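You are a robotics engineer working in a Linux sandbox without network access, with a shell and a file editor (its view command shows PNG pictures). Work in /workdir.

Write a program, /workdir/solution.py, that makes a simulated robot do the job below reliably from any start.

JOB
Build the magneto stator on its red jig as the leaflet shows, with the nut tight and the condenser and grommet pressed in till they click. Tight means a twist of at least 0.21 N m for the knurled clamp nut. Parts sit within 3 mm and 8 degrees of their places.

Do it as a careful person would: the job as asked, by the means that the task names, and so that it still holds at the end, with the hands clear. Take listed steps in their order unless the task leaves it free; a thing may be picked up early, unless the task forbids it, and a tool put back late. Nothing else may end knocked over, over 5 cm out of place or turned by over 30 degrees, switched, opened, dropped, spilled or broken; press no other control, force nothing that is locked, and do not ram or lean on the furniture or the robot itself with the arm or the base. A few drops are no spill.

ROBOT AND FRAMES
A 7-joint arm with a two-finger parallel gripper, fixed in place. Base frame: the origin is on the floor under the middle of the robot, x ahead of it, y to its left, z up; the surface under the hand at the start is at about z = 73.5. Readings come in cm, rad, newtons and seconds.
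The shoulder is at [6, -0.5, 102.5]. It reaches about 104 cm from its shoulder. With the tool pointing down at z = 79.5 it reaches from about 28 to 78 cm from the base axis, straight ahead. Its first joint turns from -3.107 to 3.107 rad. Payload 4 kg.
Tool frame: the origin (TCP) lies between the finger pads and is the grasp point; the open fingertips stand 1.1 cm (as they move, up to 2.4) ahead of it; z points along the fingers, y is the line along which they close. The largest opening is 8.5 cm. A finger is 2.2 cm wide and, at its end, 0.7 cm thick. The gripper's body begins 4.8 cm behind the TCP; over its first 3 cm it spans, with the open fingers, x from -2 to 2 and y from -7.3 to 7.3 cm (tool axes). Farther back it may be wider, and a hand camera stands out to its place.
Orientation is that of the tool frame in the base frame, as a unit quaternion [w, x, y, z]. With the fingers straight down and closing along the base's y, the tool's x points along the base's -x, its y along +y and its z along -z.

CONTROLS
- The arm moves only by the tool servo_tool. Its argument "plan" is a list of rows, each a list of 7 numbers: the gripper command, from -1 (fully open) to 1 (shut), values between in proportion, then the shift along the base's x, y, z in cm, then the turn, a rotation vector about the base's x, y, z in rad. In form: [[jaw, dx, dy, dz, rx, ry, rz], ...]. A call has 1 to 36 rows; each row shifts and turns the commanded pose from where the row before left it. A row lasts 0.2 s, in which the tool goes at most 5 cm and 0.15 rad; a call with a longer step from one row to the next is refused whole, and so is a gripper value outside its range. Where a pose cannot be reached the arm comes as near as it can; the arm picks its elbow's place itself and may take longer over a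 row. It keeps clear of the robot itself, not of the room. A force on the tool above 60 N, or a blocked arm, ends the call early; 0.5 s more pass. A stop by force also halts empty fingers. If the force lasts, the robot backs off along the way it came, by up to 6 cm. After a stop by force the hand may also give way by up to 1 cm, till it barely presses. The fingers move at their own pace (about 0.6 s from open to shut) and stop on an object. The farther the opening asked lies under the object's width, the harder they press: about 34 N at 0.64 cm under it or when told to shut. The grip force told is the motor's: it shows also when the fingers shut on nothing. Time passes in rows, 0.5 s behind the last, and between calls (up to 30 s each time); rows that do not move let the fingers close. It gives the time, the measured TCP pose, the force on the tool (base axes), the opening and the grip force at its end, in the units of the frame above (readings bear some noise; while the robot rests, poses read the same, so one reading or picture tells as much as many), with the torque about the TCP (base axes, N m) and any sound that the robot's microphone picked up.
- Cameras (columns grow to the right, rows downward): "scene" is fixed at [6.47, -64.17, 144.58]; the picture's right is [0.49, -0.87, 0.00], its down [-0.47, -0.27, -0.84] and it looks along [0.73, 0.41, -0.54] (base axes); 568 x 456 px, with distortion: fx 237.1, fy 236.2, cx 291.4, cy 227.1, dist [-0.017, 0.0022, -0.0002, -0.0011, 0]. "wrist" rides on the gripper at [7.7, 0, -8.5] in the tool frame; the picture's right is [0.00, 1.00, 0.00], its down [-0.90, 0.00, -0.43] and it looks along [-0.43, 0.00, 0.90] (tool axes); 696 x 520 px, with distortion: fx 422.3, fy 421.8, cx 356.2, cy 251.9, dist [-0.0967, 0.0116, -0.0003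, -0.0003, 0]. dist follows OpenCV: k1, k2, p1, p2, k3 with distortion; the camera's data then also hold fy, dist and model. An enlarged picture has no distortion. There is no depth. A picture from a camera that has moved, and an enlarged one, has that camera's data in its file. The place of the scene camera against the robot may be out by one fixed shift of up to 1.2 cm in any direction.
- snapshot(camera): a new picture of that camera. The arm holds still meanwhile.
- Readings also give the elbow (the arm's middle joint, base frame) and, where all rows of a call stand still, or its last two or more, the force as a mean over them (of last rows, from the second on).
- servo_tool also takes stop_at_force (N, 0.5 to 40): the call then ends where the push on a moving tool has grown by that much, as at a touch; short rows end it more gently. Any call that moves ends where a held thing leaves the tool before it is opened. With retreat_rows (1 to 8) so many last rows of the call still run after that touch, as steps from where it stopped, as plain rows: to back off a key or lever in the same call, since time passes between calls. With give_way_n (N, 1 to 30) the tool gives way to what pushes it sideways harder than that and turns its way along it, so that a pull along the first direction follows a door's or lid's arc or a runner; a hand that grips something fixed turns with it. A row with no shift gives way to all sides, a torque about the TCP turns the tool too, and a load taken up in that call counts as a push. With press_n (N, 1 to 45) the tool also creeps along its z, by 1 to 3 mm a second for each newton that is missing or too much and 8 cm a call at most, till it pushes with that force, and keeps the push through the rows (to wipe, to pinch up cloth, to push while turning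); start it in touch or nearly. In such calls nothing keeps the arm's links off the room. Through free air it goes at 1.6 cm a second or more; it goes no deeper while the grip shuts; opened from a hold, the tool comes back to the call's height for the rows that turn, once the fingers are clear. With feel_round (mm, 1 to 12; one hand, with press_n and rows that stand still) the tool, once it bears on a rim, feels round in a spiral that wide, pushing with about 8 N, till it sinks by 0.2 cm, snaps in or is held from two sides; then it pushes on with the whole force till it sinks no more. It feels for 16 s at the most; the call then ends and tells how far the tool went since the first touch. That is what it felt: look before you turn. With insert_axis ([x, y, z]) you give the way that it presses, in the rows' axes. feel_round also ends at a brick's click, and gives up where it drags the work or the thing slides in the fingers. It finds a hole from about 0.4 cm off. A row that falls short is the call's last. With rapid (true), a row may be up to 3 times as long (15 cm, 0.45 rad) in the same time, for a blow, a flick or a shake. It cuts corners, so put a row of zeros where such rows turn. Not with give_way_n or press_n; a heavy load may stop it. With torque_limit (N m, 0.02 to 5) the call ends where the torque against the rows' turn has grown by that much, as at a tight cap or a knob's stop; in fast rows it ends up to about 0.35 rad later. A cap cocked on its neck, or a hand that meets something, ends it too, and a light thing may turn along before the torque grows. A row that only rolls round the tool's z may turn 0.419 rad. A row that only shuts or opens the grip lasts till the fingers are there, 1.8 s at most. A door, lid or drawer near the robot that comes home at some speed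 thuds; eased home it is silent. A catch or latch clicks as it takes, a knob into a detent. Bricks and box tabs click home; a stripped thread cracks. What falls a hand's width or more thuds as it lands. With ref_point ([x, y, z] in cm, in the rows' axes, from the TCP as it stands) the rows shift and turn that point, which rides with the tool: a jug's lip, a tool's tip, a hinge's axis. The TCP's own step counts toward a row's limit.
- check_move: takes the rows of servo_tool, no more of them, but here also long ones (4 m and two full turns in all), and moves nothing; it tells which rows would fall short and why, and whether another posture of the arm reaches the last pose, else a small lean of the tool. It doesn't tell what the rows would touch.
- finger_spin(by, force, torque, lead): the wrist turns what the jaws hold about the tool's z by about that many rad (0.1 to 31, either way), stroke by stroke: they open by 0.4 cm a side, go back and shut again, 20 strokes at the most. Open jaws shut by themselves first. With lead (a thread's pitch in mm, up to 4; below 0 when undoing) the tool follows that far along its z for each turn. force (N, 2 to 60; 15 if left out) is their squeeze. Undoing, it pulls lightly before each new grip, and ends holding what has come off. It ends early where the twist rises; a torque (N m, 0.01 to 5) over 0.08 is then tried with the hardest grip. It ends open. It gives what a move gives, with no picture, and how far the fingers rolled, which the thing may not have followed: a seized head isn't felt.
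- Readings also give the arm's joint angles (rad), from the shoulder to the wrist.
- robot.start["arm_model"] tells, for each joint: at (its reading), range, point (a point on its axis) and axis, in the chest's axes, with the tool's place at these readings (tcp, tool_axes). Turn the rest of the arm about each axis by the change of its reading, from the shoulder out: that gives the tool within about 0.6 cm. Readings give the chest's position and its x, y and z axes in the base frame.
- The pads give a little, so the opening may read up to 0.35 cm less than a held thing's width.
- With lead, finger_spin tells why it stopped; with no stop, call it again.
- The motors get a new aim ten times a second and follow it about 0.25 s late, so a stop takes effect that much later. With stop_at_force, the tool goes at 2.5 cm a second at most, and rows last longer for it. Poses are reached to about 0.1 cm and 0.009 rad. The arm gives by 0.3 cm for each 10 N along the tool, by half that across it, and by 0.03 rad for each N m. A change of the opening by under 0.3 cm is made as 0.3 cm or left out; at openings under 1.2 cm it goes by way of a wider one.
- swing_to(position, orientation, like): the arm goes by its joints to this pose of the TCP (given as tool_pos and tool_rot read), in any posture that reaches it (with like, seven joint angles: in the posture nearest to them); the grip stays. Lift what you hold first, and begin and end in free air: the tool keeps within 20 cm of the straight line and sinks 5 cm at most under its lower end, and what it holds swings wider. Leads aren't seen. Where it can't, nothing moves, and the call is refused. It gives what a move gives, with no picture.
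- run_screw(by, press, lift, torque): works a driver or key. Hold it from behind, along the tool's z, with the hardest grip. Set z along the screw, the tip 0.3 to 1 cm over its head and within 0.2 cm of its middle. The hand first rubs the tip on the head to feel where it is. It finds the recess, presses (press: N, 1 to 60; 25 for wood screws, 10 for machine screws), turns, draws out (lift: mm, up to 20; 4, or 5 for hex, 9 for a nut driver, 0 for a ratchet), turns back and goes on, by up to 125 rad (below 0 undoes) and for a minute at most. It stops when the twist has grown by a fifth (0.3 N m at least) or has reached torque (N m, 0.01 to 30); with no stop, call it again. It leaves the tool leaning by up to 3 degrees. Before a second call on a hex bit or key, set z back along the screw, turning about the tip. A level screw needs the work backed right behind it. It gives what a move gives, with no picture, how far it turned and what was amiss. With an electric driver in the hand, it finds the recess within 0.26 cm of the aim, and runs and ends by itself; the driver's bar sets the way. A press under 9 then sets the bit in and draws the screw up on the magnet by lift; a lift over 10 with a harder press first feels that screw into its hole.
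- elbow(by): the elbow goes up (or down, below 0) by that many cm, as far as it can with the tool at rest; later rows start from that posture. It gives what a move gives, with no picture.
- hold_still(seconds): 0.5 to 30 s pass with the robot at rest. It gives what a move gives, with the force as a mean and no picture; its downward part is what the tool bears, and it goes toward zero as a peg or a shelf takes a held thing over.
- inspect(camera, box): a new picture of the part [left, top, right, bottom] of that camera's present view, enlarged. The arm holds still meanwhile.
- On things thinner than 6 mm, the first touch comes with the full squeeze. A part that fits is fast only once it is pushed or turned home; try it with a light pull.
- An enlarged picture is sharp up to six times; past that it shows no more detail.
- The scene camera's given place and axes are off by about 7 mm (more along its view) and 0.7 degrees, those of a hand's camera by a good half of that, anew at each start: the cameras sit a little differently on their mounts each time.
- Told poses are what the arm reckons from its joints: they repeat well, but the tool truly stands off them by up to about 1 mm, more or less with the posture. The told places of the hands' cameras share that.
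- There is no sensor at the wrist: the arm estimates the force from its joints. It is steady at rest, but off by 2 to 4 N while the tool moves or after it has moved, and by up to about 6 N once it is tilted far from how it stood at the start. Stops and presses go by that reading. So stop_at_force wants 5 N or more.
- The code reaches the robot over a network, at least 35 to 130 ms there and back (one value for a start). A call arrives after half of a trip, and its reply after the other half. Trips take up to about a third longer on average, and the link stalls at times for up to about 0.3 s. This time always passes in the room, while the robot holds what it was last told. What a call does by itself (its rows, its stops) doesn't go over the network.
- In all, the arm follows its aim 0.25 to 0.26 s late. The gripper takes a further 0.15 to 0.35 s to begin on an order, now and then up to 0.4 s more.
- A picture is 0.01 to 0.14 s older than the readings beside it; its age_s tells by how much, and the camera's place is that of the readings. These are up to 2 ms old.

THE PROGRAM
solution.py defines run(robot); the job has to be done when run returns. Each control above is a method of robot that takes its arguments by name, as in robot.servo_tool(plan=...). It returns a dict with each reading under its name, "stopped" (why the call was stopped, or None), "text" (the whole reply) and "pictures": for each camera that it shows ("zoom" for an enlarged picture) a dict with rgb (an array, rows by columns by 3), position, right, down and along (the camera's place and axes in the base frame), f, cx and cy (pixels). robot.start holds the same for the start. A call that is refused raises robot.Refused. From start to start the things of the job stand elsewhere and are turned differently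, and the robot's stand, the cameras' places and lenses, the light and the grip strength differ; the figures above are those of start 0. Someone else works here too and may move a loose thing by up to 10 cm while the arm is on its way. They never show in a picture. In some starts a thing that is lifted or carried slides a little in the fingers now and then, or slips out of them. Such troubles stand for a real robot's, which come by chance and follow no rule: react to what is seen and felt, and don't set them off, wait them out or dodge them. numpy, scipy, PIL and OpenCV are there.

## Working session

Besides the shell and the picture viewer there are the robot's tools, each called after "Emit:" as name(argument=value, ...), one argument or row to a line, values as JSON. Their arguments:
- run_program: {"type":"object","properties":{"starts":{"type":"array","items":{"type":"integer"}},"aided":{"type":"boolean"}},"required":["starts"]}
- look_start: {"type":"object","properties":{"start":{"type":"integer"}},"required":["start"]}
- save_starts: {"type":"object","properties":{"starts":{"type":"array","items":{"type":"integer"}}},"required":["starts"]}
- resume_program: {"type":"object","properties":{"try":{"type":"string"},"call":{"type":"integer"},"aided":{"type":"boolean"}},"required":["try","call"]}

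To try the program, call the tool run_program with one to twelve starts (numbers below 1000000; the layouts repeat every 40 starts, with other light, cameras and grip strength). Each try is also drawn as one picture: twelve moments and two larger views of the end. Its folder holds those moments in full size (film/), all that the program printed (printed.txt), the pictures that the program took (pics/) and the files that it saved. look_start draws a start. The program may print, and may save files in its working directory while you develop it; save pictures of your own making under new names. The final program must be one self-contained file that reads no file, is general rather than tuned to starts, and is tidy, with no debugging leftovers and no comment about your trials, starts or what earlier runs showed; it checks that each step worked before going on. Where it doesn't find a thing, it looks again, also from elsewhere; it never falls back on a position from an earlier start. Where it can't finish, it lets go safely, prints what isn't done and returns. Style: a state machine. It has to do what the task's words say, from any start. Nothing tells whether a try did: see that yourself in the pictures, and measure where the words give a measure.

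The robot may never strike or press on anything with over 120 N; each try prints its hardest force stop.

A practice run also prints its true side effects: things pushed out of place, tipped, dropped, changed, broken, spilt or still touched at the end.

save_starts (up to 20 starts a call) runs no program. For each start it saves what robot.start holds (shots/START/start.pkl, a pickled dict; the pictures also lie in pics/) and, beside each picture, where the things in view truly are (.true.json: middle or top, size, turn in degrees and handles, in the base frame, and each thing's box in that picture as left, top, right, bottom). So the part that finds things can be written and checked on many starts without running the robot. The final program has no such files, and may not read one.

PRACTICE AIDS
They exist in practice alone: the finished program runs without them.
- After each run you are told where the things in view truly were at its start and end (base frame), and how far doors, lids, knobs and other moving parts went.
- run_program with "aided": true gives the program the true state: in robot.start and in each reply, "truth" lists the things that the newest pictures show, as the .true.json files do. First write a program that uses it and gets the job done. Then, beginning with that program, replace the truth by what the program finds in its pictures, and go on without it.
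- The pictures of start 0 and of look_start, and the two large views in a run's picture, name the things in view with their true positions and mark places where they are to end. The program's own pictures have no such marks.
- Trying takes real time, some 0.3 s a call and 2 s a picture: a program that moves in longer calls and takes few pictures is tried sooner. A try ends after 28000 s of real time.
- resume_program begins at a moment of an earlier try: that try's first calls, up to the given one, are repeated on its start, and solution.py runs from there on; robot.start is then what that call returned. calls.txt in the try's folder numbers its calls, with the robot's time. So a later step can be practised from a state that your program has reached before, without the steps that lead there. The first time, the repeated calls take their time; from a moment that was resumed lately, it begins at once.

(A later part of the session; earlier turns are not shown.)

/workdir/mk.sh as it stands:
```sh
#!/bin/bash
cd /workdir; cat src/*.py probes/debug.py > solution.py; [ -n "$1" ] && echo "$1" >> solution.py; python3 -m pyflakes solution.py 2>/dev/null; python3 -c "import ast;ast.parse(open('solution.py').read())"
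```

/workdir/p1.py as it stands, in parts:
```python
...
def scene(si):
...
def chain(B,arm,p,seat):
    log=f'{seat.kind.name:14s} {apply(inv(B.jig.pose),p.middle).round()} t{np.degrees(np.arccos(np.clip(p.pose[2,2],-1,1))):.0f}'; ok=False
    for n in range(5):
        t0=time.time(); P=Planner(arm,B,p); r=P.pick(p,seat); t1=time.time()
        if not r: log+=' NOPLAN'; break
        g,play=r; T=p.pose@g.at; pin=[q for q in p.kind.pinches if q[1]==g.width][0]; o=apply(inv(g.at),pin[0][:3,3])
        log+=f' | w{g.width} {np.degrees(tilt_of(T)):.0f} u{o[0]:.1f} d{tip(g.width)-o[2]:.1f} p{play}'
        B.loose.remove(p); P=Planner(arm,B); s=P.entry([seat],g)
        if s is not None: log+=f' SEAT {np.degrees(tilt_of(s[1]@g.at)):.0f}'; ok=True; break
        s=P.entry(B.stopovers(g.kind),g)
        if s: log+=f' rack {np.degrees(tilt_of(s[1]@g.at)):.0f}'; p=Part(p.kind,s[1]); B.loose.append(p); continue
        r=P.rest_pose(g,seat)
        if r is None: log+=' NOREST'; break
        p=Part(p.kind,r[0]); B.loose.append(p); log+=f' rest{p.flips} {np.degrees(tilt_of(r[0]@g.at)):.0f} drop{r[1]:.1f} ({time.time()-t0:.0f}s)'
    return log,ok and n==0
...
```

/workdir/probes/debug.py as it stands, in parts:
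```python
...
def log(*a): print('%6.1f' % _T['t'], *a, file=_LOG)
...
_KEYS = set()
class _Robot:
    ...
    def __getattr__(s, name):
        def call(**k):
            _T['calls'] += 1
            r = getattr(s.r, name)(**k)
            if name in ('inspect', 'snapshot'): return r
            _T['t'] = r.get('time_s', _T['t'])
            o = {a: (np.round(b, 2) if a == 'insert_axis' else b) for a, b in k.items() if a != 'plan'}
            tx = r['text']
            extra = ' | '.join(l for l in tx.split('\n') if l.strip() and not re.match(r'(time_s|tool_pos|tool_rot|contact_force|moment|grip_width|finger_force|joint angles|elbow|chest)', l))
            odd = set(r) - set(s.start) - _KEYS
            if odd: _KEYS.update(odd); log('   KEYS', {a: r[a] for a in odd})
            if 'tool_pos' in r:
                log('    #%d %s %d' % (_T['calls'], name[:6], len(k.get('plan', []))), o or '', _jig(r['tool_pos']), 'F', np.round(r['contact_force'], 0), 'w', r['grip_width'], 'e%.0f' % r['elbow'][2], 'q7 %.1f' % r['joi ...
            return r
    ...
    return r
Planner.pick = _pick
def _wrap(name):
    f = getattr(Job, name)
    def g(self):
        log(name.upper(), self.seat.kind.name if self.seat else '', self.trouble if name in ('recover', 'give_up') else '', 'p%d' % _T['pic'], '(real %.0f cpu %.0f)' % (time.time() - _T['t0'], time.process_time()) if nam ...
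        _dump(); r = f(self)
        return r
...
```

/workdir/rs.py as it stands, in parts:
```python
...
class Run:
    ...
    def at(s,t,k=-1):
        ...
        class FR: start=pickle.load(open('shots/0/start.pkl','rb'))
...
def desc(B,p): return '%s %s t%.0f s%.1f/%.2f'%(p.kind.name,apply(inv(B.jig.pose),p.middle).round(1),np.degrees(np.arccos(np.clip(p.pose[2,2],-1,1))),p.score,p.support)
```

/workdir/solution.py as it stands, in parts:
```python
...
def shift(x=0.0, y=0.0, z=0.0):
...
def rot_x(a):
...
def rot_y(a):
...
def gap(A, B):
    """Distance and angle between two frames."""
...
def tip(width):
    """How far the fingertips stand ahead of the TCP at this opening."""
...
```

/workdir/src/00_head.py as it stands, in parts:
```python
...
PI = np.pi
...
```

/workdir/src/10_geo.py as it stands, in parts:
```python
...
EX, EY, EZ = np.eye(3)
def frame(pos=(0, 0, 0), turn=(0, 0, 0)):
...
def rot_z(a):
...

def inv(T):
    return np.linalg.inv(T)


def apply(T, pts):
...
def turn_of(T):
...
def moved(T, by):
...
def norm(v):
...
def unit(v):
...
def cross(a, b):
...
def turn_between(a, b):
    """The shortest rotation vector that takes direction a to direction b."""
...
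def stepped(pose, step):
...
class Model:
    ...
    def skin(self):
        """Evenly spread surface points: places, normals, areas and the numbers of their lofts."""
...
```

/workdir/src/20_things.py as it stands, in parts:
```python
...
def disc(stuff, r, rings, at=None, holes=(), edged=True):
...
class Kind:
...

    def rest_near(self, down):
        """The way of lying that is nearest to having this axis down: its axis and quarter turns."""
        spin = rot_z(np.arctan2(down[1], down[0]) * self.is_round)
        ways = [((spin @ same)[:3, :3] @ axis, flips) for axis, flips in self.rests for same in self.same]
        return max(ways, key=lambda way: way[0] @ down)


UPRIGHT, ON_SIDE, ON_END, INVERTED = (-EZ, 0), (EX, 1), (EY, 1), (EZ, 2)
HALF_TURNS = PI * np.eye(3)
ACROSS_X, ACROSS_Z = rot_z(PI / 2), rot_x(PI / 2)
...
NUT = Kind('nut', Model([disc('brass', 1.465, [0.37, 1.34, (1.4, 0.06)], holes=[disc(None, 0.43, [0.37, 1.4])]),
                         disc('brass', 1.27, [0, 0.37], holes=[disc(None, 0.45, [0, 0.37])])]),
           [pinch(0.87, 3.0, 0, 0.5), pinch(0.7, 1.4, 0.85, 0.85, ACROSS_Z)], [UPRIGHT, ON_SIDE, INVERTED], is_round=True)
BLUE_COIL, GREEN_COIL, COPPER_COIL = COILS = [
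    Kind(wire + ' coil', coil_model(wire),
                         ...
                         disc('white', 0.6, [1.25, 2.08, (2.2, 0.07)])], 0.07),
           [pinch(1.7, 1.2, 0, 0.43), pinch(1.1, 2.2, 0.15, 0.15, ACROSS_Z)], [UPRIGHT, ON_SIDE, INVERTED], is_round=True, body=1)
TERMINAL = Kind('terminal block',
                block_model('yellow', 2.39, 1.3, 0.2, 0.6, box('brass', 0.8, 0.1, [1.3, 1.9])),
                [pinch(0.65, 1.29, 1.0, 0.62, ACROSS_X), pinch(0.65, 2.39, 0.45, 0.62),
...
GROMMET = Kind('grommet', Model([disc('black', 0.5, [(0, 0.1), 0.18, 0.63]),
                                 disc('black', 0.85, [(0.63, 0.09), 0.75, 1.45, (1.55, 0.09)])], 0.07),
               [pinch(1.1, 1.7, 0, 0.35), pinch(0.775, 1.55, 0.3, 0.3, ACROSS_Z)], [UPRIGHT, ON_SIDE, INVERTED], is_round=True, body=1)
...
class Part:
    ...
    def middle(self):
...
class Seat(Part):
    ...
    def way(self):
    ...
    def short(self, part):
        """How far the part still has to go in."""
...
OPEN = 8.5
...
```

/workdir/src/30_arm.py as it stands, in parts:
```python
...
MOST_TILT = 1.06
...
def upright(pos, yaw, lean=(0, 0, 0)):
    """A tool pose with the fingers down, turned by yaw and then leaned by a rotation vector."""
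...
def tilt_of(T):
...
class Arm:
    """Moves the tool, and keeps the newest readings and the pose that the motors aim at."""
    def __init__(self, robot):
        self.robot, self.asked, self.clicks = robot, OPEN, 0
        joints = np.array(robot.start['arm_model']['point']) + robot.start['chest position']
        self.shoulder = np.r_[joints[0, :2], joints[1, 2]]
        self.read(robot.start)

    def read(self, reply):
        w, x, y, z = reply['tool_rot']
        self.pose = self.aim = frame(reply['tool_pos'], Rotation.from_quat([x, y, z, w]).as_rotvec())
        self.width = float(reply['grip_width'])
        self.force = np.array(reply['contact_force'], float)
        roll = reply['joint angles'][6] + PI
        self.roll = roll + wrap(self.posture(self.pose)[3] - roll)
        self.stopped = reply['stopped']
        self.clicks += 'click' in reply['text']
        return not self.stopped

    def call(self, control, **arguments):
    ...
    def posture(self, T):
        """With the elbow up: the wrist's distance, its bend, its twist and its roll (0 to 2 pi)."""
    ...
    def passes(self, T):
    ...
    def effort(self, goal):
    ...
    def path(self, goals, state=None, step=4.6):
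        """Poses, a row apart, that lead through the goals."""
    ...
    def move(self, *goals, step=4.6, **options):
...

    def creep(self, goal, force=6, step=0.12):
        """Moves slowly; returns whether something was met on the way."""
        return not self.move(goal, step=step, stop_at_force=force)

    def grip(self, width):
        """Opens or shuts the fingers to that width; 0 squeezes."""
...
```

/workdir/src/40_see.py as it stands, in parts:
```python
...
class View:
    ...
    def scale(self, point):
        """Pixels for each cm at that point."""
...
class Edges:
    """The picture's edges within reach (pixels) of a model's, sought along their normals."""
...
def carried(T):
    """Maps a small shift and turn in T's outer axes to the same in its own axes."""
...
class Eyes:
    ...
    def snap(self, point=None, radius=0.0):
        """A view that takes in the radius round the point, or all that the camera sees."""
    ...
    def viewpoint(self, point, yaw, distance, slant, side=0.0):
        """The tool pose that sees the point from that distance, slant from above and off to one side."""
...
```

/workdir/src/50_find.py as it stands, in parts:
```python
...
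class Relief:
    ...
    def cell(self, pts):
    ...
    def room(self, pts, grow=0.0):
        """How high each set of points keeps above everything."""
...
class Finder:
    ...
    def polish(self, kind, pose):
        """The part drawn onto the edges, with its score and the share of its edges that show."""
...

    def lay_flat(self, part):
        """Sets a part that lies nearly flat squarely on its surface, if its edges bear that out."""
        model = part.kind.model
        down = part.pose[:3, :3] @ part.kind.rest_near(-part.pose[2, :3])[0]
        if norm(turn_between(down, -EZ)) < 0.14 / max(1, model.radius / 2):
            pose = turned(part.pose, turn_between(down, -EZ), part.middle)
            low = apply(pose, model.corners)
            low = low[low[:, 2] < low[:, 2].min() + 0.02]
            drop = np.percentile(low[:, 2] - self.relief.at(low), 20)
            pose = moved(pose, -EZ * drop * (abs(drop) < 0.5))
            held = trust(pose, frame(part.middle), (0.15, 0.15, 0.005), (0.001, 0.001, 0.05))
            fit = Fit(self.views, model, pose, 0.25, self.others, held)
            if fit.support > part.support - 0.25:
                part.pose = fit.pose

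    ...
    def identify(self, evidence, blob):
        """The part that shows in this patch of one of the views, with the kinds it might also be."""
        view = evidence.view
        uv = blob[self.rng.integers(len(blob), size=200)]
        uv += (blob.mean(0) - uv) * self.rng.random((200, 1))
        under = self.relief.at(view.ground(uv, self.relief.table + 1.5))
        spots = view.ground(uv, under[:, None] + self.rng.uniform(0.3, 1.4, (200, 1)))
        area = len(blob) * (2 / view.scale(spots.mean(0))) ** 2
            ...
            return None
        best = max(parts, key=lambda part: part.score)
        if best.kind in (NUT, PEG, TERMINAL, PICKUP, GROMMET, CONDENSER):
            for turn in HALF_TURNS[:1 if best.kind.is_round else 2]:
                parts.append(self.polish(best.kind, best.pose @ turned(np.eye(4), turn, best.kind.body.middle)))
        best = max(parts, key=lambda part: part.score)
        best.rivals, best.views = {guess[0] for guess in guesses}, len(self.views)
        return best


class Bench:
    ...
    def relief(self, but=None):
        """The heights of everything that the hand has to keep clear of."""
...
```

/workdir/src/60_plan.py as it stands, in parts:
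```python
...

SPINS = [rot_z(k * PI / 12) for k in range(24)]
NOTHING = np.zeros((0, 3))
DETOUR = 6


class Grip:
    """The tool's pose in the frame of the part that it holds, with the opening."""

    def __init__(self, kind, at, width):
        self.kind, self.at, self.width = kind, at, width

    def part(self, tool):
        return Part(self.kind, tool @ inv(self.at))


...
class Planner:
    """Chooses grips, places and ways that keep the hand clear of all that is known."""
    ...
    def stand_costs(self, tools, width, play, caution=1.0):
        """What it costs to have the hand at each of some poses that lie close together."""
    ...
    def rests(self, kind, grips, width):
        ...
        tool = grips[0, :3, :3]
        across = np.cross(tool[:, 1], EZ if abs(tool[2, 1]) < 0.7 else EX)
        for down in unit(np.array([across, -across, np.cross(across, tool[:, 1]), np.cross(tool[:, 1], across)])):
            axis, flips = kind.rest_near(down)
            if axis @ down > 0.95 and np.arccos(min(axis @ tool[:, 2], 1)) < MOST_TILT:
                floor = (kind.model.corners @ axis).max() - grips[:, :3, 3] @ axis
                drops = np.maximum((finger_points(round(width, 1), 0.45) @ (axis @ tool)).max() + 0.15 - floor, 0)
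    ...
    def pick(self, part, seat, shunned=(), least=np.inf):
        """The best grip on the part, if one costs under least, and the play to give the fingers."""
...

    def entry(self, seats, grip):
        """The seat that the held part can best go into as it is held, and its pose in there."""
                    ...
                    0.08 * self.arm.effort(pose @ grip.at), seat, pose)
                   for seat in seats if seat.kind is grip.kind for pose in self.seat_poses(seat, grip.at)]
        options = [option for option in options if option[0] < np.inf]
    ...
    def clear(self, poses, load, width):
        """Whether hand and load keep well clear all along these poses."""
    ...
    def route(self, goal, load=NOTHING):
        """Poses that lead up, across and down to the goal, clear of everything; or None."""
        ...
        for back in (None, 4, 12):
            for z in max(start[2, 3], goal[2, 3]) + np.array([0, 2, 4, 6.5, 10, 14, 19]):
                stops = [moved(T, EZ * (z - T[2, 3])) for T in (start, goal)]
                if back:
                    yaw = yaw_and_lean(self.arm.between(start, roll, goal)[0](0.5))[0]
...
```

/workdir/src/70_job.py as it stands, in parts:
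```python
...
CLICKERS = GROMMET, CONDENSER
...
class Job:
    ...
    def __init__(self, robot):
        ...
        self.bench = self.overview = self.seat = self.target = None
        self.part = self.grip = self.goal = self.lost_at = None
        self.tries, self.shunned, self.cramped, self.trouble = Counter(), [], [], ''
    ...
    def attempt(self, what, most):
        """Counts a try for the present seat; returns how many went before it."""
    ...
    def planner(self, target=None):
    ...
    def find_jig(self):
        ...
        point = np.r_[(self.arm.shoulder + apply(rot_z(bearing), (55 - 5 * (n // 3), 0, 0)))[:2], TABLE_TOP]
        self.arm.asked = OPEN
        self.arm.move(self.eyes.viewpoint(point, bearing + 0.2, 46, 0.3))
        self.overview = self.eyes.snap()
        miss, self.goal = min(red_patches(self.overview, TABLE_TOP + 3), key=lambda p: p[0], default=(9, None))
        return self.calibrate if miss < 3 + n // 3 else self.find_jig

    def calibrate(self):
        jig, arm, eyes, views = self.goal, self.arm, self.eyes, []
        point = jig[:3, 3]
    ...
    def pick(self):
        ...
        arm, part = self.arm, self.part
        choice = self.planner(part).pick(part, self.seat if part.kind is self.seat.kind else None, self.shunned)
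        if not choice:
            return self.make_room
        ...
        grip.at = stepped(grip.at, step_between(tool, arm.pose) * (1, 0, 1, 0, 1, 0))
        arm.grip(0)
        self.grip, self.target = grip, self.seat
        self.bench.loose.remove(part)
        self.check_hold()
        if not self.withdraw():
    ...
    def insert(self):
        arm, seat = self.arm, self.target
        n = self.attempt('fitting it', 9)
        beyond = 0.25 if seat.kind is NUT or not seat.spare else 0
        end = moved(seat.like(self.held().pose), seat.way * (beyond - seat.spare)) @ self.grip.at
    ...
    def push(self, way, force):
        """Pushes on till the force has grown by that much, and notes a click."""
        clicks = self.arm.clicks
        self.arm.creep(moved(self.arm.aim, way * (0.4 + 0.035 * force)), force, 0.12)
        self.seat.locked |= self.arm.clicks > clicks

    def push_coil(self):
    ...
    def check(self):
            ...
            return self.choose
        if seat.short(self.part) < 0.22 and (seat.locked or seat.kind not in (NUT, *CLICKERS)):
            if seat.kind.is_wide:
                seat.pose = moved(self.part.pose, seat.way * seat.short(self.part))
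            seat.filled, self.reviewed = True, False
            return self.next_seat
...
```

```bash
cd /workdir && python3 - <<'E'
s=open('src/20_things.py').read()
s=s.replace("""disc('black', 0.85, [(0.63, 0.09), 0.75, 1.45, (1.55, 0.09)])], 0.07),""","""disc('black', 0.85, [(0.63, 0.09), 0.75, 1.45, (1.55, 0.09)],
                                      holes=[disc(None, 0.25, [0.9, 1.55])])], 0.07),""")
s=s.replace("[UPRIGHT, ON_SIDE, INVERTED], is_round=True, body=1)\nCONDENSER","\n               [UPRIGHT, ON_SIDE, INVERTED], is_round=True, body=1)\nCONDENSER").replace("ACROSS_Z)], \n","ACROSS_Z)],\n")
open('src/20_things.py','w').write(s)
s=open('src/50_find.py').read()
s=s.replace("""        best = max(parts, key=lambda part: part.score)
        best.rivals,""","""        best = max(parts, key=lambda part: part.score)
        if not best.kind.is_wide and best.support < 0.8 and best.score > best.kind.model.radius ** 2:
            parts += [self.polish(best.kind, pose) for pose in self.other_ways(best)]
            parts += [self.polish(part.kind, part.pose) for part in sorted(parts, key=lambda part: -part.score)[:3]]
        best = max(parts, key=lambda part: part.score)
        best.rivals,""")
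s=s.replace("""    def lay_flat(self""","""    def other_ways(self, part):
        \"\"\"The poses in which the part could lie on its spot, those whose edges show best.\"\"\"
        model, options = part.kind.model, []
        slides = np.c_[np.mgrid[-0.3:0.31:0.1, -0.3:0.31:0.1, -0.1:0.11:0.1].reshape(3, -1).T, np.zeros((147, 3))]
        for down in [axis for axis, _ in part.kind.rests] + [LEANING] * part.kind.is_round:
            for spin in SPINS[:1 if part.kind.is_round and abs(down[2]) == 1 else None]:
                pose = frame(part.middle) @ spin @ frame(turn=turn_between(down, -EZ)) @ frame(-model.middle)
                pose = moved(pose, -EZ * self.relief.room(apply(pose, model.skin[0])))
                steps = slides @ carried(frame(turn=turn_of(pose))).T
                sights = [(Edges(v, model, pose, 0.45 * v.scale(part.middle), ()), v) for v in self.views]
                votes = sum(e.votes(steps, 0.06 * v.scale(part.middle) + 0.5) / (e.weight.sum() + 1) for e, v in sights)
                options.append((votes.max(), stepped(pose, steps[votes.argmax()])))
        return [pose for _, pose in sorted(options, key=lambda option: -option[0])[:4]]

    def lay_flat(self""")
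open('src/50_find.py','w').write(s)
s=open('src/20_things.py').read()
s=s.replace("HALF_TURNS = PI","LEANING = unit(np.array([0.86, 0, -0.51]))\nHALF_TURNS = PI")
open('src/20_things.py','w').write(s)
s=open('src/60_plan.py').read()
s=s.replace("SPINS = [rot_z(k * PI / 12) for k in range(24)]\n","")
open('src/60_plan.py','w').write(s)
s=open('src/10_geo.py').read()
s=s.replace("""def inv(T):""","""SPINS = [rot_z(k * PI / 12) for k in range(24)]


def inv(T):""")
open('src/10_geo.py','w').write(s)
E
grep -n -A5 "^GROMMET =" src/20_things.py; python3 g1.py
```

```text
139:GROMMET = Kind('grommet', Model([disc('black', 0.5, [(0, 0.1), 0.18, 0.63]),
140-                                 disc('black', 0.85, [(0.63, 0.09), 0.75, 1.45, (1.55, 0.09)],
141-                                      holes=[disc(None, 0.25, [0.9, 1.55])])], 0.07),
142-               [pinch(1.1, 1.7, 0, 0.35), pinch(0.775, 1.55, 0.3, 0.3, ACROSS_Z)],
143-               [UPRIGHT, ON_SIDE, INVERTED], is_round=True, body=1)
144-CONDENSER = Kind('condenser', Model([disc('steel', 0.8, [(0, 0.12), 0.1, 2.48, (2.58, 0.12)]),
013_start4 98 ['grommet [-6.1 16.  -2.3] t90 s14.9/0.84'] 1.5s
013_start4 100 ['grommet [-6.1 16.  -2.3] t90 s14.8/0.84'] 1.3s
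013_start4 106 ['grommet [-6.1 16.  -2.3] t90 s15.7/0.86'] 1.3s
013_start4 112 ['grommet [-6.2 16.  -2.3] t90 s12.4/0.65'] 1.2s
013_start0 98 ['grommet [ -8.1 -27.4  -2.4] t59 s12.0/0.84'] 1.2s
013_start0 100 ['grommet [ -8.1 -27.3  -2.4] t60 s11.7/0.83'] 0.7s
013_start0 103 ['grommet [ -8.2 -27.4  -2.4] t59 s15.4/0.92'] 0.5s
```

View /workdir/v/a.png

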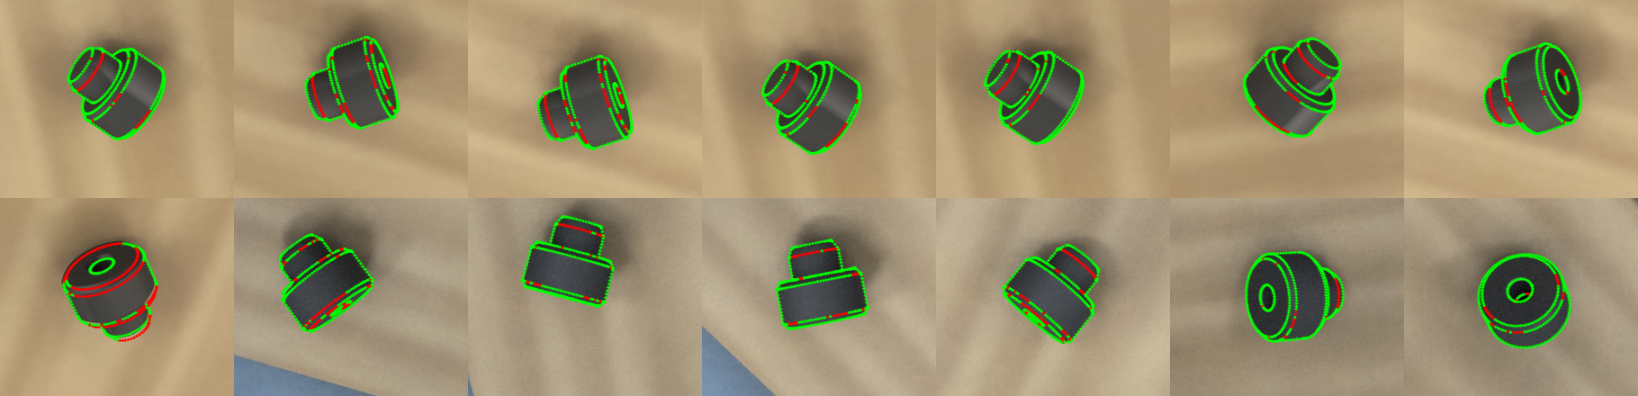

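```bash
cd /workdir && sed -i "s/disc('black', 0.5, \[(0, 0.1), 0.18, 0.63\])/disc('black', 0.5, [(0, 0.09), 0.18, 0.63])/" src/20_things.py && cat > g2.py <<'E'
from rs import *
R=Run('013_start0'); B,arm,S=R.at(438.0,0); p=S['part']; print(desc(B,p))
g,play=Planner(arm,B,p).pick(p,S['seat']); T=p.pose@g.at; print(np.degrees(tilt_of(T)),arm.posture(T),arm.posture(arm.pose),arm.roll)
P=Planner(arm,B); arm.width=8.5; goal=moved(T,3.2*EZ); print(P.route(goal) is not None)
for z in (0,2,4,6.5,10,14,19):
    st=[moved(U,EZ*(max(arm.pose[2,3],goal[2,3])+z-U[2,3])) for U in (arm.pose,goal)]; ac=arm.path(st[1:],(st[0],arm.roll)); print(z,len(ac),''.join('.#'[arm.passes(U)] for U in ac),P.clear([st[0],*ac],NOTHING,8.5),np.round(arm.posture(st[1]),2))
E
python3 g2.py; cat > p4.py <<'E'
from p1 import *
ims=[]
for si,name,xy in ((6,'condenser',(7,-21)),(10,'copper coil',(12,-34)),(10,'condenser',(17,-17)),(12,'blue coil',(5,-34))):
    B=scene(si); arm=Arm(FR); J=inv(B.jig.pose)
    p=min((p for p in B.loose if p.kind.name==name),key=lambda p:norm(apply(J,p.middle)[:2]-xy))
    rel=B.relief(); c=rel.cell(p.middle); im=np.clip((rel.maps[0][c[1]-90:c[1]+90,c[0]-90:c[0]+90]-rel.table)*50+30,0,255).astype(np.uint8)
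    ims.append(cv2.applyColorMap(cv2.resize(im,(360,360),interpolation=0),cv2.COLORMAP_TURBO)[::-1].copy())
    print(si,name,apply(J,p.middle).round(1),p.middle.round(1),'r',norm((p.middle-arm.shoulder)[:2]).round(1),'axis',p.pose[:3,2].round(2),[ (q.kind.name) for q in B.loose if q is not p and norm(q.middle-p.middle)<5])
cv2.imwrite('v/a.png',np.hstack(ims))
E
python3 p4.py
```

```text
grommet [ -8.3 -27.5  -2.3] t90 sinf/1.00
29.998920989579236 (70.75868531043534, 1.7813175409533024, 0.13397490136819715, 3.399994637391628) (56.00279255622504, 1.0391348489148213, 0.0020577209255183194, 4.922866879145216) 4.922866879145216
False
0 14 #############. True [71.88  2.01  0.14  3.43]
2 14 ############.. True [72.26  2.07  0.15  3.44]
4 14 ############.. True [72.69  2.13  0.15  3.45]
6.5 14 ###########... True [73.31  2.25  0.17  3.48]
10 14 ##########.... True [74.3   2.38  0.19  3.51]
14 14 ########...... True [75.62  2.43  0.2   3.53]
19 14 ######........ True [77.53  2.49  0.22  3.55]
6 condenser [  7.2 -21.2  -2.4] [ 65.2 -24.2  75.1] r 63.9 axis [-0.31 -0.95 -0.  ] []
10 copper coil [ 12.4 -34.   -3.5] [ 75.6 -32.   74. ] r 76.6 axis [ 0.54  0.84 -0.  ] ['grommet']
10 condenser [ 17.2 -17.   -3.4] [ 80.3 -14.9  74. ] r 75.8 axis [-0.68 -0.73  0.  ] []
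12 blue coil [  5.4 -33.5  -3.5] [ 68.4 -31.6  74.1] r 69.9 axis [-1.   -0.04 -0.  ] ['peg']
```

View /workdir/v/a.png

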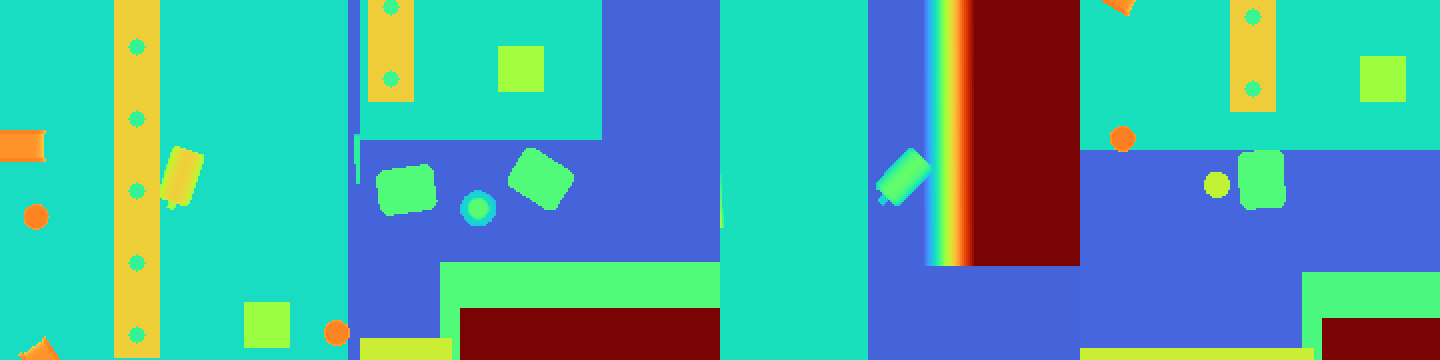

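```bash
cd /workdir && python3 - <<'E'
s=open('src/60_plan.py').read()
s=s.replace("""            for z in max(start[2, 3], goal[2, 3]) + np.array([0, 2, 4, 6.5, 10, 14, 19]):
                stops = [moved(T, EZ * (z - T[2, 3])) for T in (start, goal)]
""","""            low, high = sorted([start[2, 3], goal[2, 3]])
            for z in [*(high + np.array([0, 2, 4, 6.5, 10, 14, 19])), *np.arange(low, high, 1.5)[::-1]]:
                stops = [moved(T, EZ * max(z - T[2, 3], 0)) for T in (start, goal)]
""")
s=s.replace("""    def entry(self""","""    def clutch(self, part, shunned=()):
        \"\"\"Any hold that has room and is good enough to move the part, square to its faces or not.\"\"\"
        pts, options = apply(part.pose, part.kind.model.corners), []
        slides = np.array([shift(x, 0, z) for x in (0, 0.3, -0.3, 0.6, -0.6) for z in (0.3, 0.15, 0)])
        for yaw, lean, heel in product(np.arange(36) * PI / 18, np.arange(-5, 6) * 0.15, (0, 0.22, -0.22)):
            T = upright(part.middle, yaw) @ rot_x(heel) @ rot_y(lean)
            own = apply(inv(T), pts)
            a, b = (own[side > side.max() - 0.1] for side in (own[:, 1], -own[:, 1]))
            width, deep = np.ptp(own[:, 1]), max(a[:, 2].min(), b[:, 2].min(), -0.4) + 0.1
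            skew = norm(np.maximum(np.maximum(a.min(0) - b.max(0), b.min(0) - a.max(0)), 0)[::2]) / width
            if skew < 0.45:
                middle = (a.mean(0) + b.mean(0)) / 2
                tools = T @ shift(middle[0], middle[1], deep - tip(width)) @ slides
                costs = self.stand_costs(tools, width, 0.2) + np.repeat([0, 0.2, 0.2, 0.6, 0.6], 3)
                costs += np.tile([0, 0.3, 0.8], 5) + 4 * skew + tilt_of(T) + 2 * abs(heel)
                tool = tools[costs.argmin()]
                again = sum(gap(tool, U)[1] < 0.3 and gap(tool, U)[0] < 4 for U in shunned)
                options.append((costs.min() + 2 * again + 0.08 * self.arm.effort(tool), tool, width))
        cost, tool, width = min(options, key=lambda option: option[0])
        return (Grip(part.kind, inv(part.pose) @ tool, width), 0.2) if cost < np.inf else None

    def entry(self""")
open('src/60_plan.py','w').write(s)
s=open('src/30_arm.py').read()
s=s.replace("""self.clicks += 'click' in reply['text']""","""self.clicks += any(word in reply.get('heard', '') for word in ('snap', 'click'))""")
s=s.replace("""        roll = reply['joint angles'][6] + PI
""","""        self.joints = reply['joint angles']
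        roll = self.joints[6] + PI
""")
s=s.replace("""    def creep(self""","""    def face_front(self):
        \"\"\"Swings the arm round if its shoulder faces backward, where the first joint soon runs out.\"\"\"
        bearing = np.arctan2(*(self.pose[:3, 3] - self.shoulder)[1::-1])
        if abs(self.joints[0] - bearing) > PI / 2:
            x, y, z, w = Rotation.from_matrix(self.pose[:3, :3]).as_quat()
            self.call('swing_to', position=self.pose[:3, 3].tolist(), orientation=[w, x, y, z],
                      like=[bearing, 0.4, 0, 1.4, 0, 1.3, self.posture(self.pose)[3] - PI])

    def creep(self""")
open('src/30_arm.py','w').write(s)
E
cat >> p4.py <<'E'
for si,name,xy in ((6,'condenser',(7,-21)),(10,'copper coil',(12,-34)),(10,'condenser',(17,-17)),(12,'blue coil',(5,-34))):
    B=scene(si); arm=Arm(FR); J=inv(B.jig.pose)
    p=min((p for p in B.loose if p.kind.name==name),key=lambda p:norm(apply(J,p.middle)[:2]-xy)); t0=time.time()
    r=Planner(arm,B,p).clutch(p)
    if r: T=p.pose@r[0].at; print(name,'w %.2f tilt %.0f'%(r[0].width,np.degrees(tilt_of(T))),'y',r[0].at[:3,1].round(2),apply(inv(r[0].at),p.kind.model.middle)-EZ*tip(r[0].width),'%.1fs'%(time.time()-t0))
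    else: print(name,None)
E
python3 p4.py | tail -4; python3 g2.py | sed -n 3p
cat src/*.py > solution.py; cat >> solution.py <<'E'
def run(robot):
    a=Arm(robot); print(np.round(a.joints,1))
    try: a.face_front(); print(np.round(a.joints,1),a.pose[:3,3].round(1),a.stopped)
    except robot.Refused as e: print('REF',e)
E
```

```text
condenser w 3.11 tilt 0 y [ 0.06 -0.3  -0.95] [ 0.287 -0.082 -0.249] 0.5s
copper coil w 3.22 tilt 34 y [-0.    0.84 -0.54] [ 0.   -0.    0.15] 0.4s
condenser w 2.84 tilt 17 y [-0.52 -0.45 -0.73] [ 0.063 -0.153 -0.099] 0.3s
blue coil None
True
```

Emit:
run_program(
  starts=[2,36],
)

```text
start 2: the program ran to its end; ended at 16 s after 1 calls; force stops 0; side effects: none; picture: runs/014_start2/film.png
truly, at the start (base frame, cm): stator back plate middle [65.0, 40.5, 75.1], turned -90.0 degrees; six pole core middle [42.3, 39.5, 75.0], turned -101.0 degrees; thick clamp washer middle [51.5, 44.5, 75.5], turned -90.0 degrees; green charge coil middle [43.4, 20.0, 74.3], turned -179.0 degrees; white locking peg middle [43.5, 26.4, 74.6], turned -95.0 degrees; copper lighting coil middle [51.8, 5.7, 75.6], turned 37.0 degrees; white locking peg middle [44.3, 11.1, 74.6], turned -106.0 degrees; copper lighting coil middle [44.5, -5.7, 74.6], turned -179.0 degrees; white locking peg middle [44.5, 8.1, 74.6], turned 67.0 degrees; blue battery coil middle [48.3, -8.7, 75.6], turned -123.0 degrees; white locking peg middle [68.3, 2.3, 75.6], turned 176.0 degrees; copper lighting coil middle [70.0, 21.4, 75.6], turned 6.0 degrees; white locking peg middle [57.0, -12.7, 75.6], turned 126.0 degrees; copper lighting coil middle [46.9, -13.5, 75.6], turned 50.0 degrees; white locking peg middle [51.6, -15.5, 74.6],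 turned 74.0 degrees; black pulse pickup middle [72.8, 4.6, 75.3], turned 33.0 degrees
truly, at the end (base frame, cm): stator back plate middle [65.0, 40.5, 75.1], turned -90.0 degrees; six pole core middle [42.3, 39.5, 75.0], turned -101.0 degrees; thick clamp washer middle [51.5, 44.5, 75.5], turned -90.0 degrees; green charge coil middle [43.4, 20.0, 74.3], turned -179.0 degrees; white locking peg middle [43.5, 26.4, 74.6], turned -95.0 degrees; copper lighting coil middle [51.8, 5.7, 75.6], turned 37.0 degrees; white locking peg middle [44.3, 11.1, 74.6], turned -106.0 degrees; copper lighting coil middle [44.5, -5.7, 74.6], turned -179.0 degrees; white locking peg middle [44.5, 8.1, 74.6], turned 67.0 degrees; blue battery coil middle [48.3, -8.7, 75.6], turned -123.0 degrees; white locking peg middle [68.3, 2.3, 75.6], turned 176.0 degrees; copper lighting coil middle [70.0, 21.4, 75.6], turned 6.0 degrees; white locking peg middle [57.0, -12.7, 75.6], turned 126.0 degrees; copper lighting coil middle [46.9, -13.5, 75.6], turned 50.0 degrees; white locking peg middle [51.6, -15.5, 74.6], turned 74.0 degrees; black pulse pickup middle [72.8, 4.6, 75.3], turned 33.0 degrees
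[ 2.2 -0.9  1.3  1.6  0.8  1.7  2.3]
[ 0.2  0.2  0.3  1.6 -0.1  1.3 -3.1] [ 45.9  -0.8 104.6] None

start 36: the program ran to its end; ended at 17 s after 1 calls; force stops 0; side effects: none; picture: runs/014_start36/film.png
truly, at the start (base frame, cm): stator back plate middle [65.0, 30.5, 75.1], turned -90.0 degrees; six pole core middle [43.2, 21.2, 75.1], turned 109.0 degrees; thick clamp washer middle [51.5, 34.5, 75.5], turned -90.0 degrees; green charge coil middle [48.2, 1.5, 75.6], turned 73.0 degrees; white locking peg middle [53.4, -8.9, 75.6], turned 114.0 degrees; copper lighting coil middle [44.6, 8.0, 74.6], turned -162.0 degrees; white locking peg middle [49.8, -8.7, 75.6], turned -174.0 degrees; copper lighting coil middle [53.8, -15.3, 75.6], turned 74.0 degrees; white locking peg middle [60.3, -8.5, 75.6], turned 100.0 degrees; blue battery coil middle [57.8, -21.3, 75.6], turned 86.0 degrees; white locking peg middle [71.0, 6.1, 75.6], turned -112.0 degrees; copper lighting coil middle [73.1, -16.0, 75.6], turned -165.0 degrees; white locking peg middle [51.2, -23.3, 75.6], turned -122.0 degrees; copper lighting coil middle [45.3, -16.3, 75.1], turned 108.0 degrees; white locking peg middle [44.9, -21.2, 74.6], turned 130.0 degrees; black pulse pickup middle [73.4, 1.9, 75.3], turned -71.0 degrees
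truly, at the end (base frame, cm): stator back plate middle [65.0, 30.5, 75.1], turned -90.0 degrees; six pole core middle [43.2, 21.2, 75.1], turned 109.0 degrees; thick clamp washer middle [51.5, 34.5, 75.5], turned -90.0 degrees; green charge coil middle [48.2, 1.5, 75.6], turned 73.0 degrees; white locking peg middle [53.4, -8.9, 75.6], turned 114.0 degrees; copper lighting coil middle [44.6, 8.0, 74.6], turned -162.0 degrees; white locking peg middle [49.8, -8.7, 75.6], turned -174.0 degrees; copper lighting coil middle [53.8, -15.3, 75.6], turned 74.0 degrees; white locking peg middle [60.3, -8.5, 75.6], turned 100.0 degrees; blue battery coil middle [57.8, -21.3, 75.6], turned 86.0 degrees; white locking peg middle [71.0, 6.1, 75.6], turned -112.0 degrees; copper lighting coil middle [73.1, -16.0, 75.6], turned -165.0 degrees; white locking peg middle [51.2, -23.3, 75.6], turned -122.0 degrees; copper lighting coil middle [45.3, -16.3, 75.1], turned 108.0 degrees; white locking peg middle [44.9, -21.2, 74.6], turned 130.0 degrees; black pulse pickup middle [73.4, 1.9, 75.3], turned -71.0 degrees
[ 2.2 -0.7  1.4  1.5  0.7  1.7  2.5]
[ 0.1  0.2  0.2  1.5 -0.   1.4 -3. ] [ 46.   -2.5 108.7] None
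```

```bash
cd /workdir && python3 - <<'E'
def sub(f,a,b,n=1):
    s=open(f).read(); assert s.count(a)>=1,(f,a); open(f,'w').write(s.replace(a,b))
sub('src/20_things.py','''    def rest_near(self, down):
        """The way of lying that is nearest to having this axis down: its axis and quarter turns."""
        spin = rot_z(np.arctan2(down[1], down[0]) * self.is_round)
        ways = [((spin @ same)[:3, :3] @ axis, flips) for axis, flips in self.rests for same in self.same]
        return max(ways, key=lambda way: way[0] @ down)
''','''    def ways_to_lie(self, down):
        """All of its rests; a round part is rolled so that its side faces along down."""
        spin = rot_z(np.arctan2(down[1], down[0]) * self.is_round)
        ways = [((spin @ same)[:3, :3] @ axis, flips) for axis, flips in self.rests for same in self.same]
        return [way for k, way in enumerate(ways) if all(way[0] @ axis < 0.9 for axis, _ in ways[:k])]

    def rest_near(self, down):
        return max(self.ways_to_lie(down), key=lambda way: way[0] @ down)
''')
sub('src/60_plan.py','''        across = np.cross(tool[:, 1], EZ if abs(tool[2, 1]) < 0.7 else EX)
        for down in unit(np.array([across, -across, np.cross(across, tool[:, 1]), np.cross(tool[:, 1], across)])):
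            axis, flips = kind.rest_near(down)
            if axis @ down > 0.95 and np.arccos(min(axis @ tool[:, 2], 1)) < MOST_TILT:
''','''        for axis, flips in kind.ways_to_lie(tool[:, 2]):
            if abs(axis @ tool[:, 1]) < 0.5 and axis @ tool[:, 2] > np.cos(MOST_TILT):
''')
sub('src/60_plan.py','''    """The tool's pose in the frame of the part that it holds, with the opening."""

    def __init__(self, kind, at, width):
        self.kind, self.at, self.width = kind, at, width
''','''    """The tool's pose in the frame of the part that it holds, with the opening.

    Only a grip that is square to the part's faces will do for building it in.
    """

    def __init__(self, kind, at, width, square=True):
        self.kind, self.at, self.width, self.square = kind, at, width, square
''')
sub('src/60_plan.py',"inv(part.pose) @ tool, width), 0.2)","inv(part.pose) @ tool, width, False), 0.2)")
sub('src/60_plan.py',"for seat in seats if seat.kind is grip.kind for pose","for seat in seats if seat.kind is grip.kind and grip.square for pose")
sub('src/30_arm.py',"self.robot, self.asked, self.clicks = robot, OPEN, 0","self.robot, self.asked, self.clicked = robot, OPEN, False")
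sub('src/30_arm.py',"self.clicks += any","self.clicked |= any")
J='src/70_job.py'
sub(J,"""        choice = self.planner(part).pick(part, self.seat if part.kind is self.seat.kind else None, self.shunned)
""","""        planner = self.planner(part)
        choice = planner.pick(part, self.seat if part.kind is self.seat.kind else None, self.shunned)
        choice = choice or planner.clutch(part, self.shunned)
""")
sub(J,"""        arm.grip(0)
        self.grip,""","""        arm.grip(0)
        if not grip.square and arm.width > 1:
            grip.width = arm.width
        self.grip,""")
sub(J,"""        clicks = self.arm.clicks
        self.arm.creep(moved(self.arm.aim, way * (0.4 + 0.035 * force)), force, 0.12)
        self.seat.locked |= self.arm.clicks > clicks
""","""        self.arm.creep(moved(self.arm.aim, way * (0.5 + 0.06 * force)), force, 0.12)
""")
sub(J,'''"""Pushes on till the force has grown by that much, and notes a click."""''','''"""Pushes on till the force has grown by that much."""''')
sub(J,"""        n = self.attempt('fitting it', 9)
""","""        n, arm.clicked = self.attempt('fitting it', 9), False
""")
sub(J,"""        if seat.short(self.part) < 0.22 and (seat.locked or seat.kind not in (NUT, *CLICKERS)):
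            if seat.kind.is_wide:
                seat.pose = moved(self.part.pose, seat.way * seat.short(self.part))
""","""        short = seat.short(self.part)
        if seat.kind in CLICKERS:
            seat.locked |= self.arm.clicked or (short < 0.1 and self.tries[seat, 'pressing it in'] > 1)
        if short < 0.22 and (seat.locked or seat.kind not in (NUT, *CLICKERS)):
            if seat.kind.is_wide:
                seat.pose = moved(self.part.pose, seat.way * short)
""")
sub(J,"""        self.arm.asked = OPEN
        self.arm.move(self.eyes.viewpoint(point, bearing + 0.2, 46, 0.3))
        self.overview = self.eyes.snap()
        miss, self.goal =""","""        self.arm.asked = OPEN
        self.arm.face_front()
        self.arm.move(self.eyes.viewpoint(point, bearing + 0.2, 46, 0.3))
        self.overview = self.eyes.snap()
        miss, self.guess =""")
sub(J,"jig, arm, eyes, views = self.goal,","jig, arm, eyes, views = self.guess,")
sub(J,"self.part = self.grip = self.goal = self.lost_at","self.part = self.grip = self.guess = self.lost_at")
sub('probes/debug.py',"""            odd = set(r) - set(s.start) - _KEYS
            if odd: _KEYS.update(odd); log('   KEYS', {a: r[a] for a in odd})
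""","")
sub('probes/debug.py',"Planner.pick = _pick\n","""Planner.pick = _pick
_cl0 = Planner.clutch
def _cl(self, part, *a):
    r = _cl0(self, part, *a); log('   clutch', r and ('w%.2f tilt%.0f' % (r[0].width, np.degrees(tilt_of(part.pose @ r[0].at))), r[0].at[:3, 1])); return r
Planner.clutch = _cl
""")
sub('p1.py',"r=P.pick(p,seat);","r=P.pick(p,seat) or P.clutch(p);")
sub('p1.py',"pin=[q for q in p.kind.pinches if q[1]==g.width][0]","pin=([q for q in p.kind.pinches if q[1]==g.width]+p.kind.pinches)[0]")
E
sed -i 's/w{g.width} /w{g.width:.2f} /' p1.py; timeout 300 python3 p1.py 6 10 | grep -v 'p0.25 SEAT' | cut -c1-250 | sed 's/ p0.55//g; s/  */ /g'; ./mk.sh
```

```text
6 copper coil [-14. -21. -3.] t90 | w2.80 45 u-0.3 d0.0 rest0 45 drop0.0 (1s) | w2.80 0 u0.0 d0.3 SEAT 0
6 terminal block [ 17. -20. -4.] t90 | w2.39 5 u0.6 d0.4 rest1 5 drop0.0 (0s) | w2.39 60 u-0.6 d0.0 rest0 30 drop0.3 (1s) | w2.39 0 u0.3 d0.4 SEAT 0
6 condenser [ 7. -21. -2.] t90 | w3.11 0 u0.3 d0.2 p0.2 rest1 0 drop0.0 (3s) | w1.60 30 u0.3 d0.2 rest0 60 drop0.0 (1s) | w1.60 0 u-0.3 d0.8 SEAT 0
10 blue coil [ 6. -35. -3.] t90 | w2.80 30 u0.3 d-0.3 rest0 60 drop0.1 (0s) | w2.80 0 u0.0 d0.9 SEAT 0
10 copper coil [ 12. -34. -3.] t90 | w3.22 34 u0.0 d-0.2 p0.2 rest1 34 drop0.0 (1s) | w2.80 60 u-0.6 d0.1 rest0 30 drop0.0 (1s) | w2.80 0 u0.0 d0.3 SEAT 0
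10 copper coil [ -6. -35. -3.] t90 | w2.80 45 u-0.3 d0.0 rest0 45 drop0.0 (1s) | w2.80 0 u0.0 d0.3 SEAT 0
10 grommet [ 9. -35. -3.] t180 | w1.70 50 u-0.8 d0.1 rest1 40 drop0.6 (1s) | w1.70 60 u-0.6 d0.2 rest0 30 drop0.1 (1s) | w1.70 0 u-0.3 d0.3 SEAT 0
10 condenser [ 17. -17. -3.] t90 | w2.84 17 u0.2 d0.1 p0.2 rest1 12 drop0.0 (3s) | w1.60 30 u0.3 d0.2 rest0 60 drop0.0 (1s) | w1.60 0 u-0.3 d0.8 SEAT 0
```

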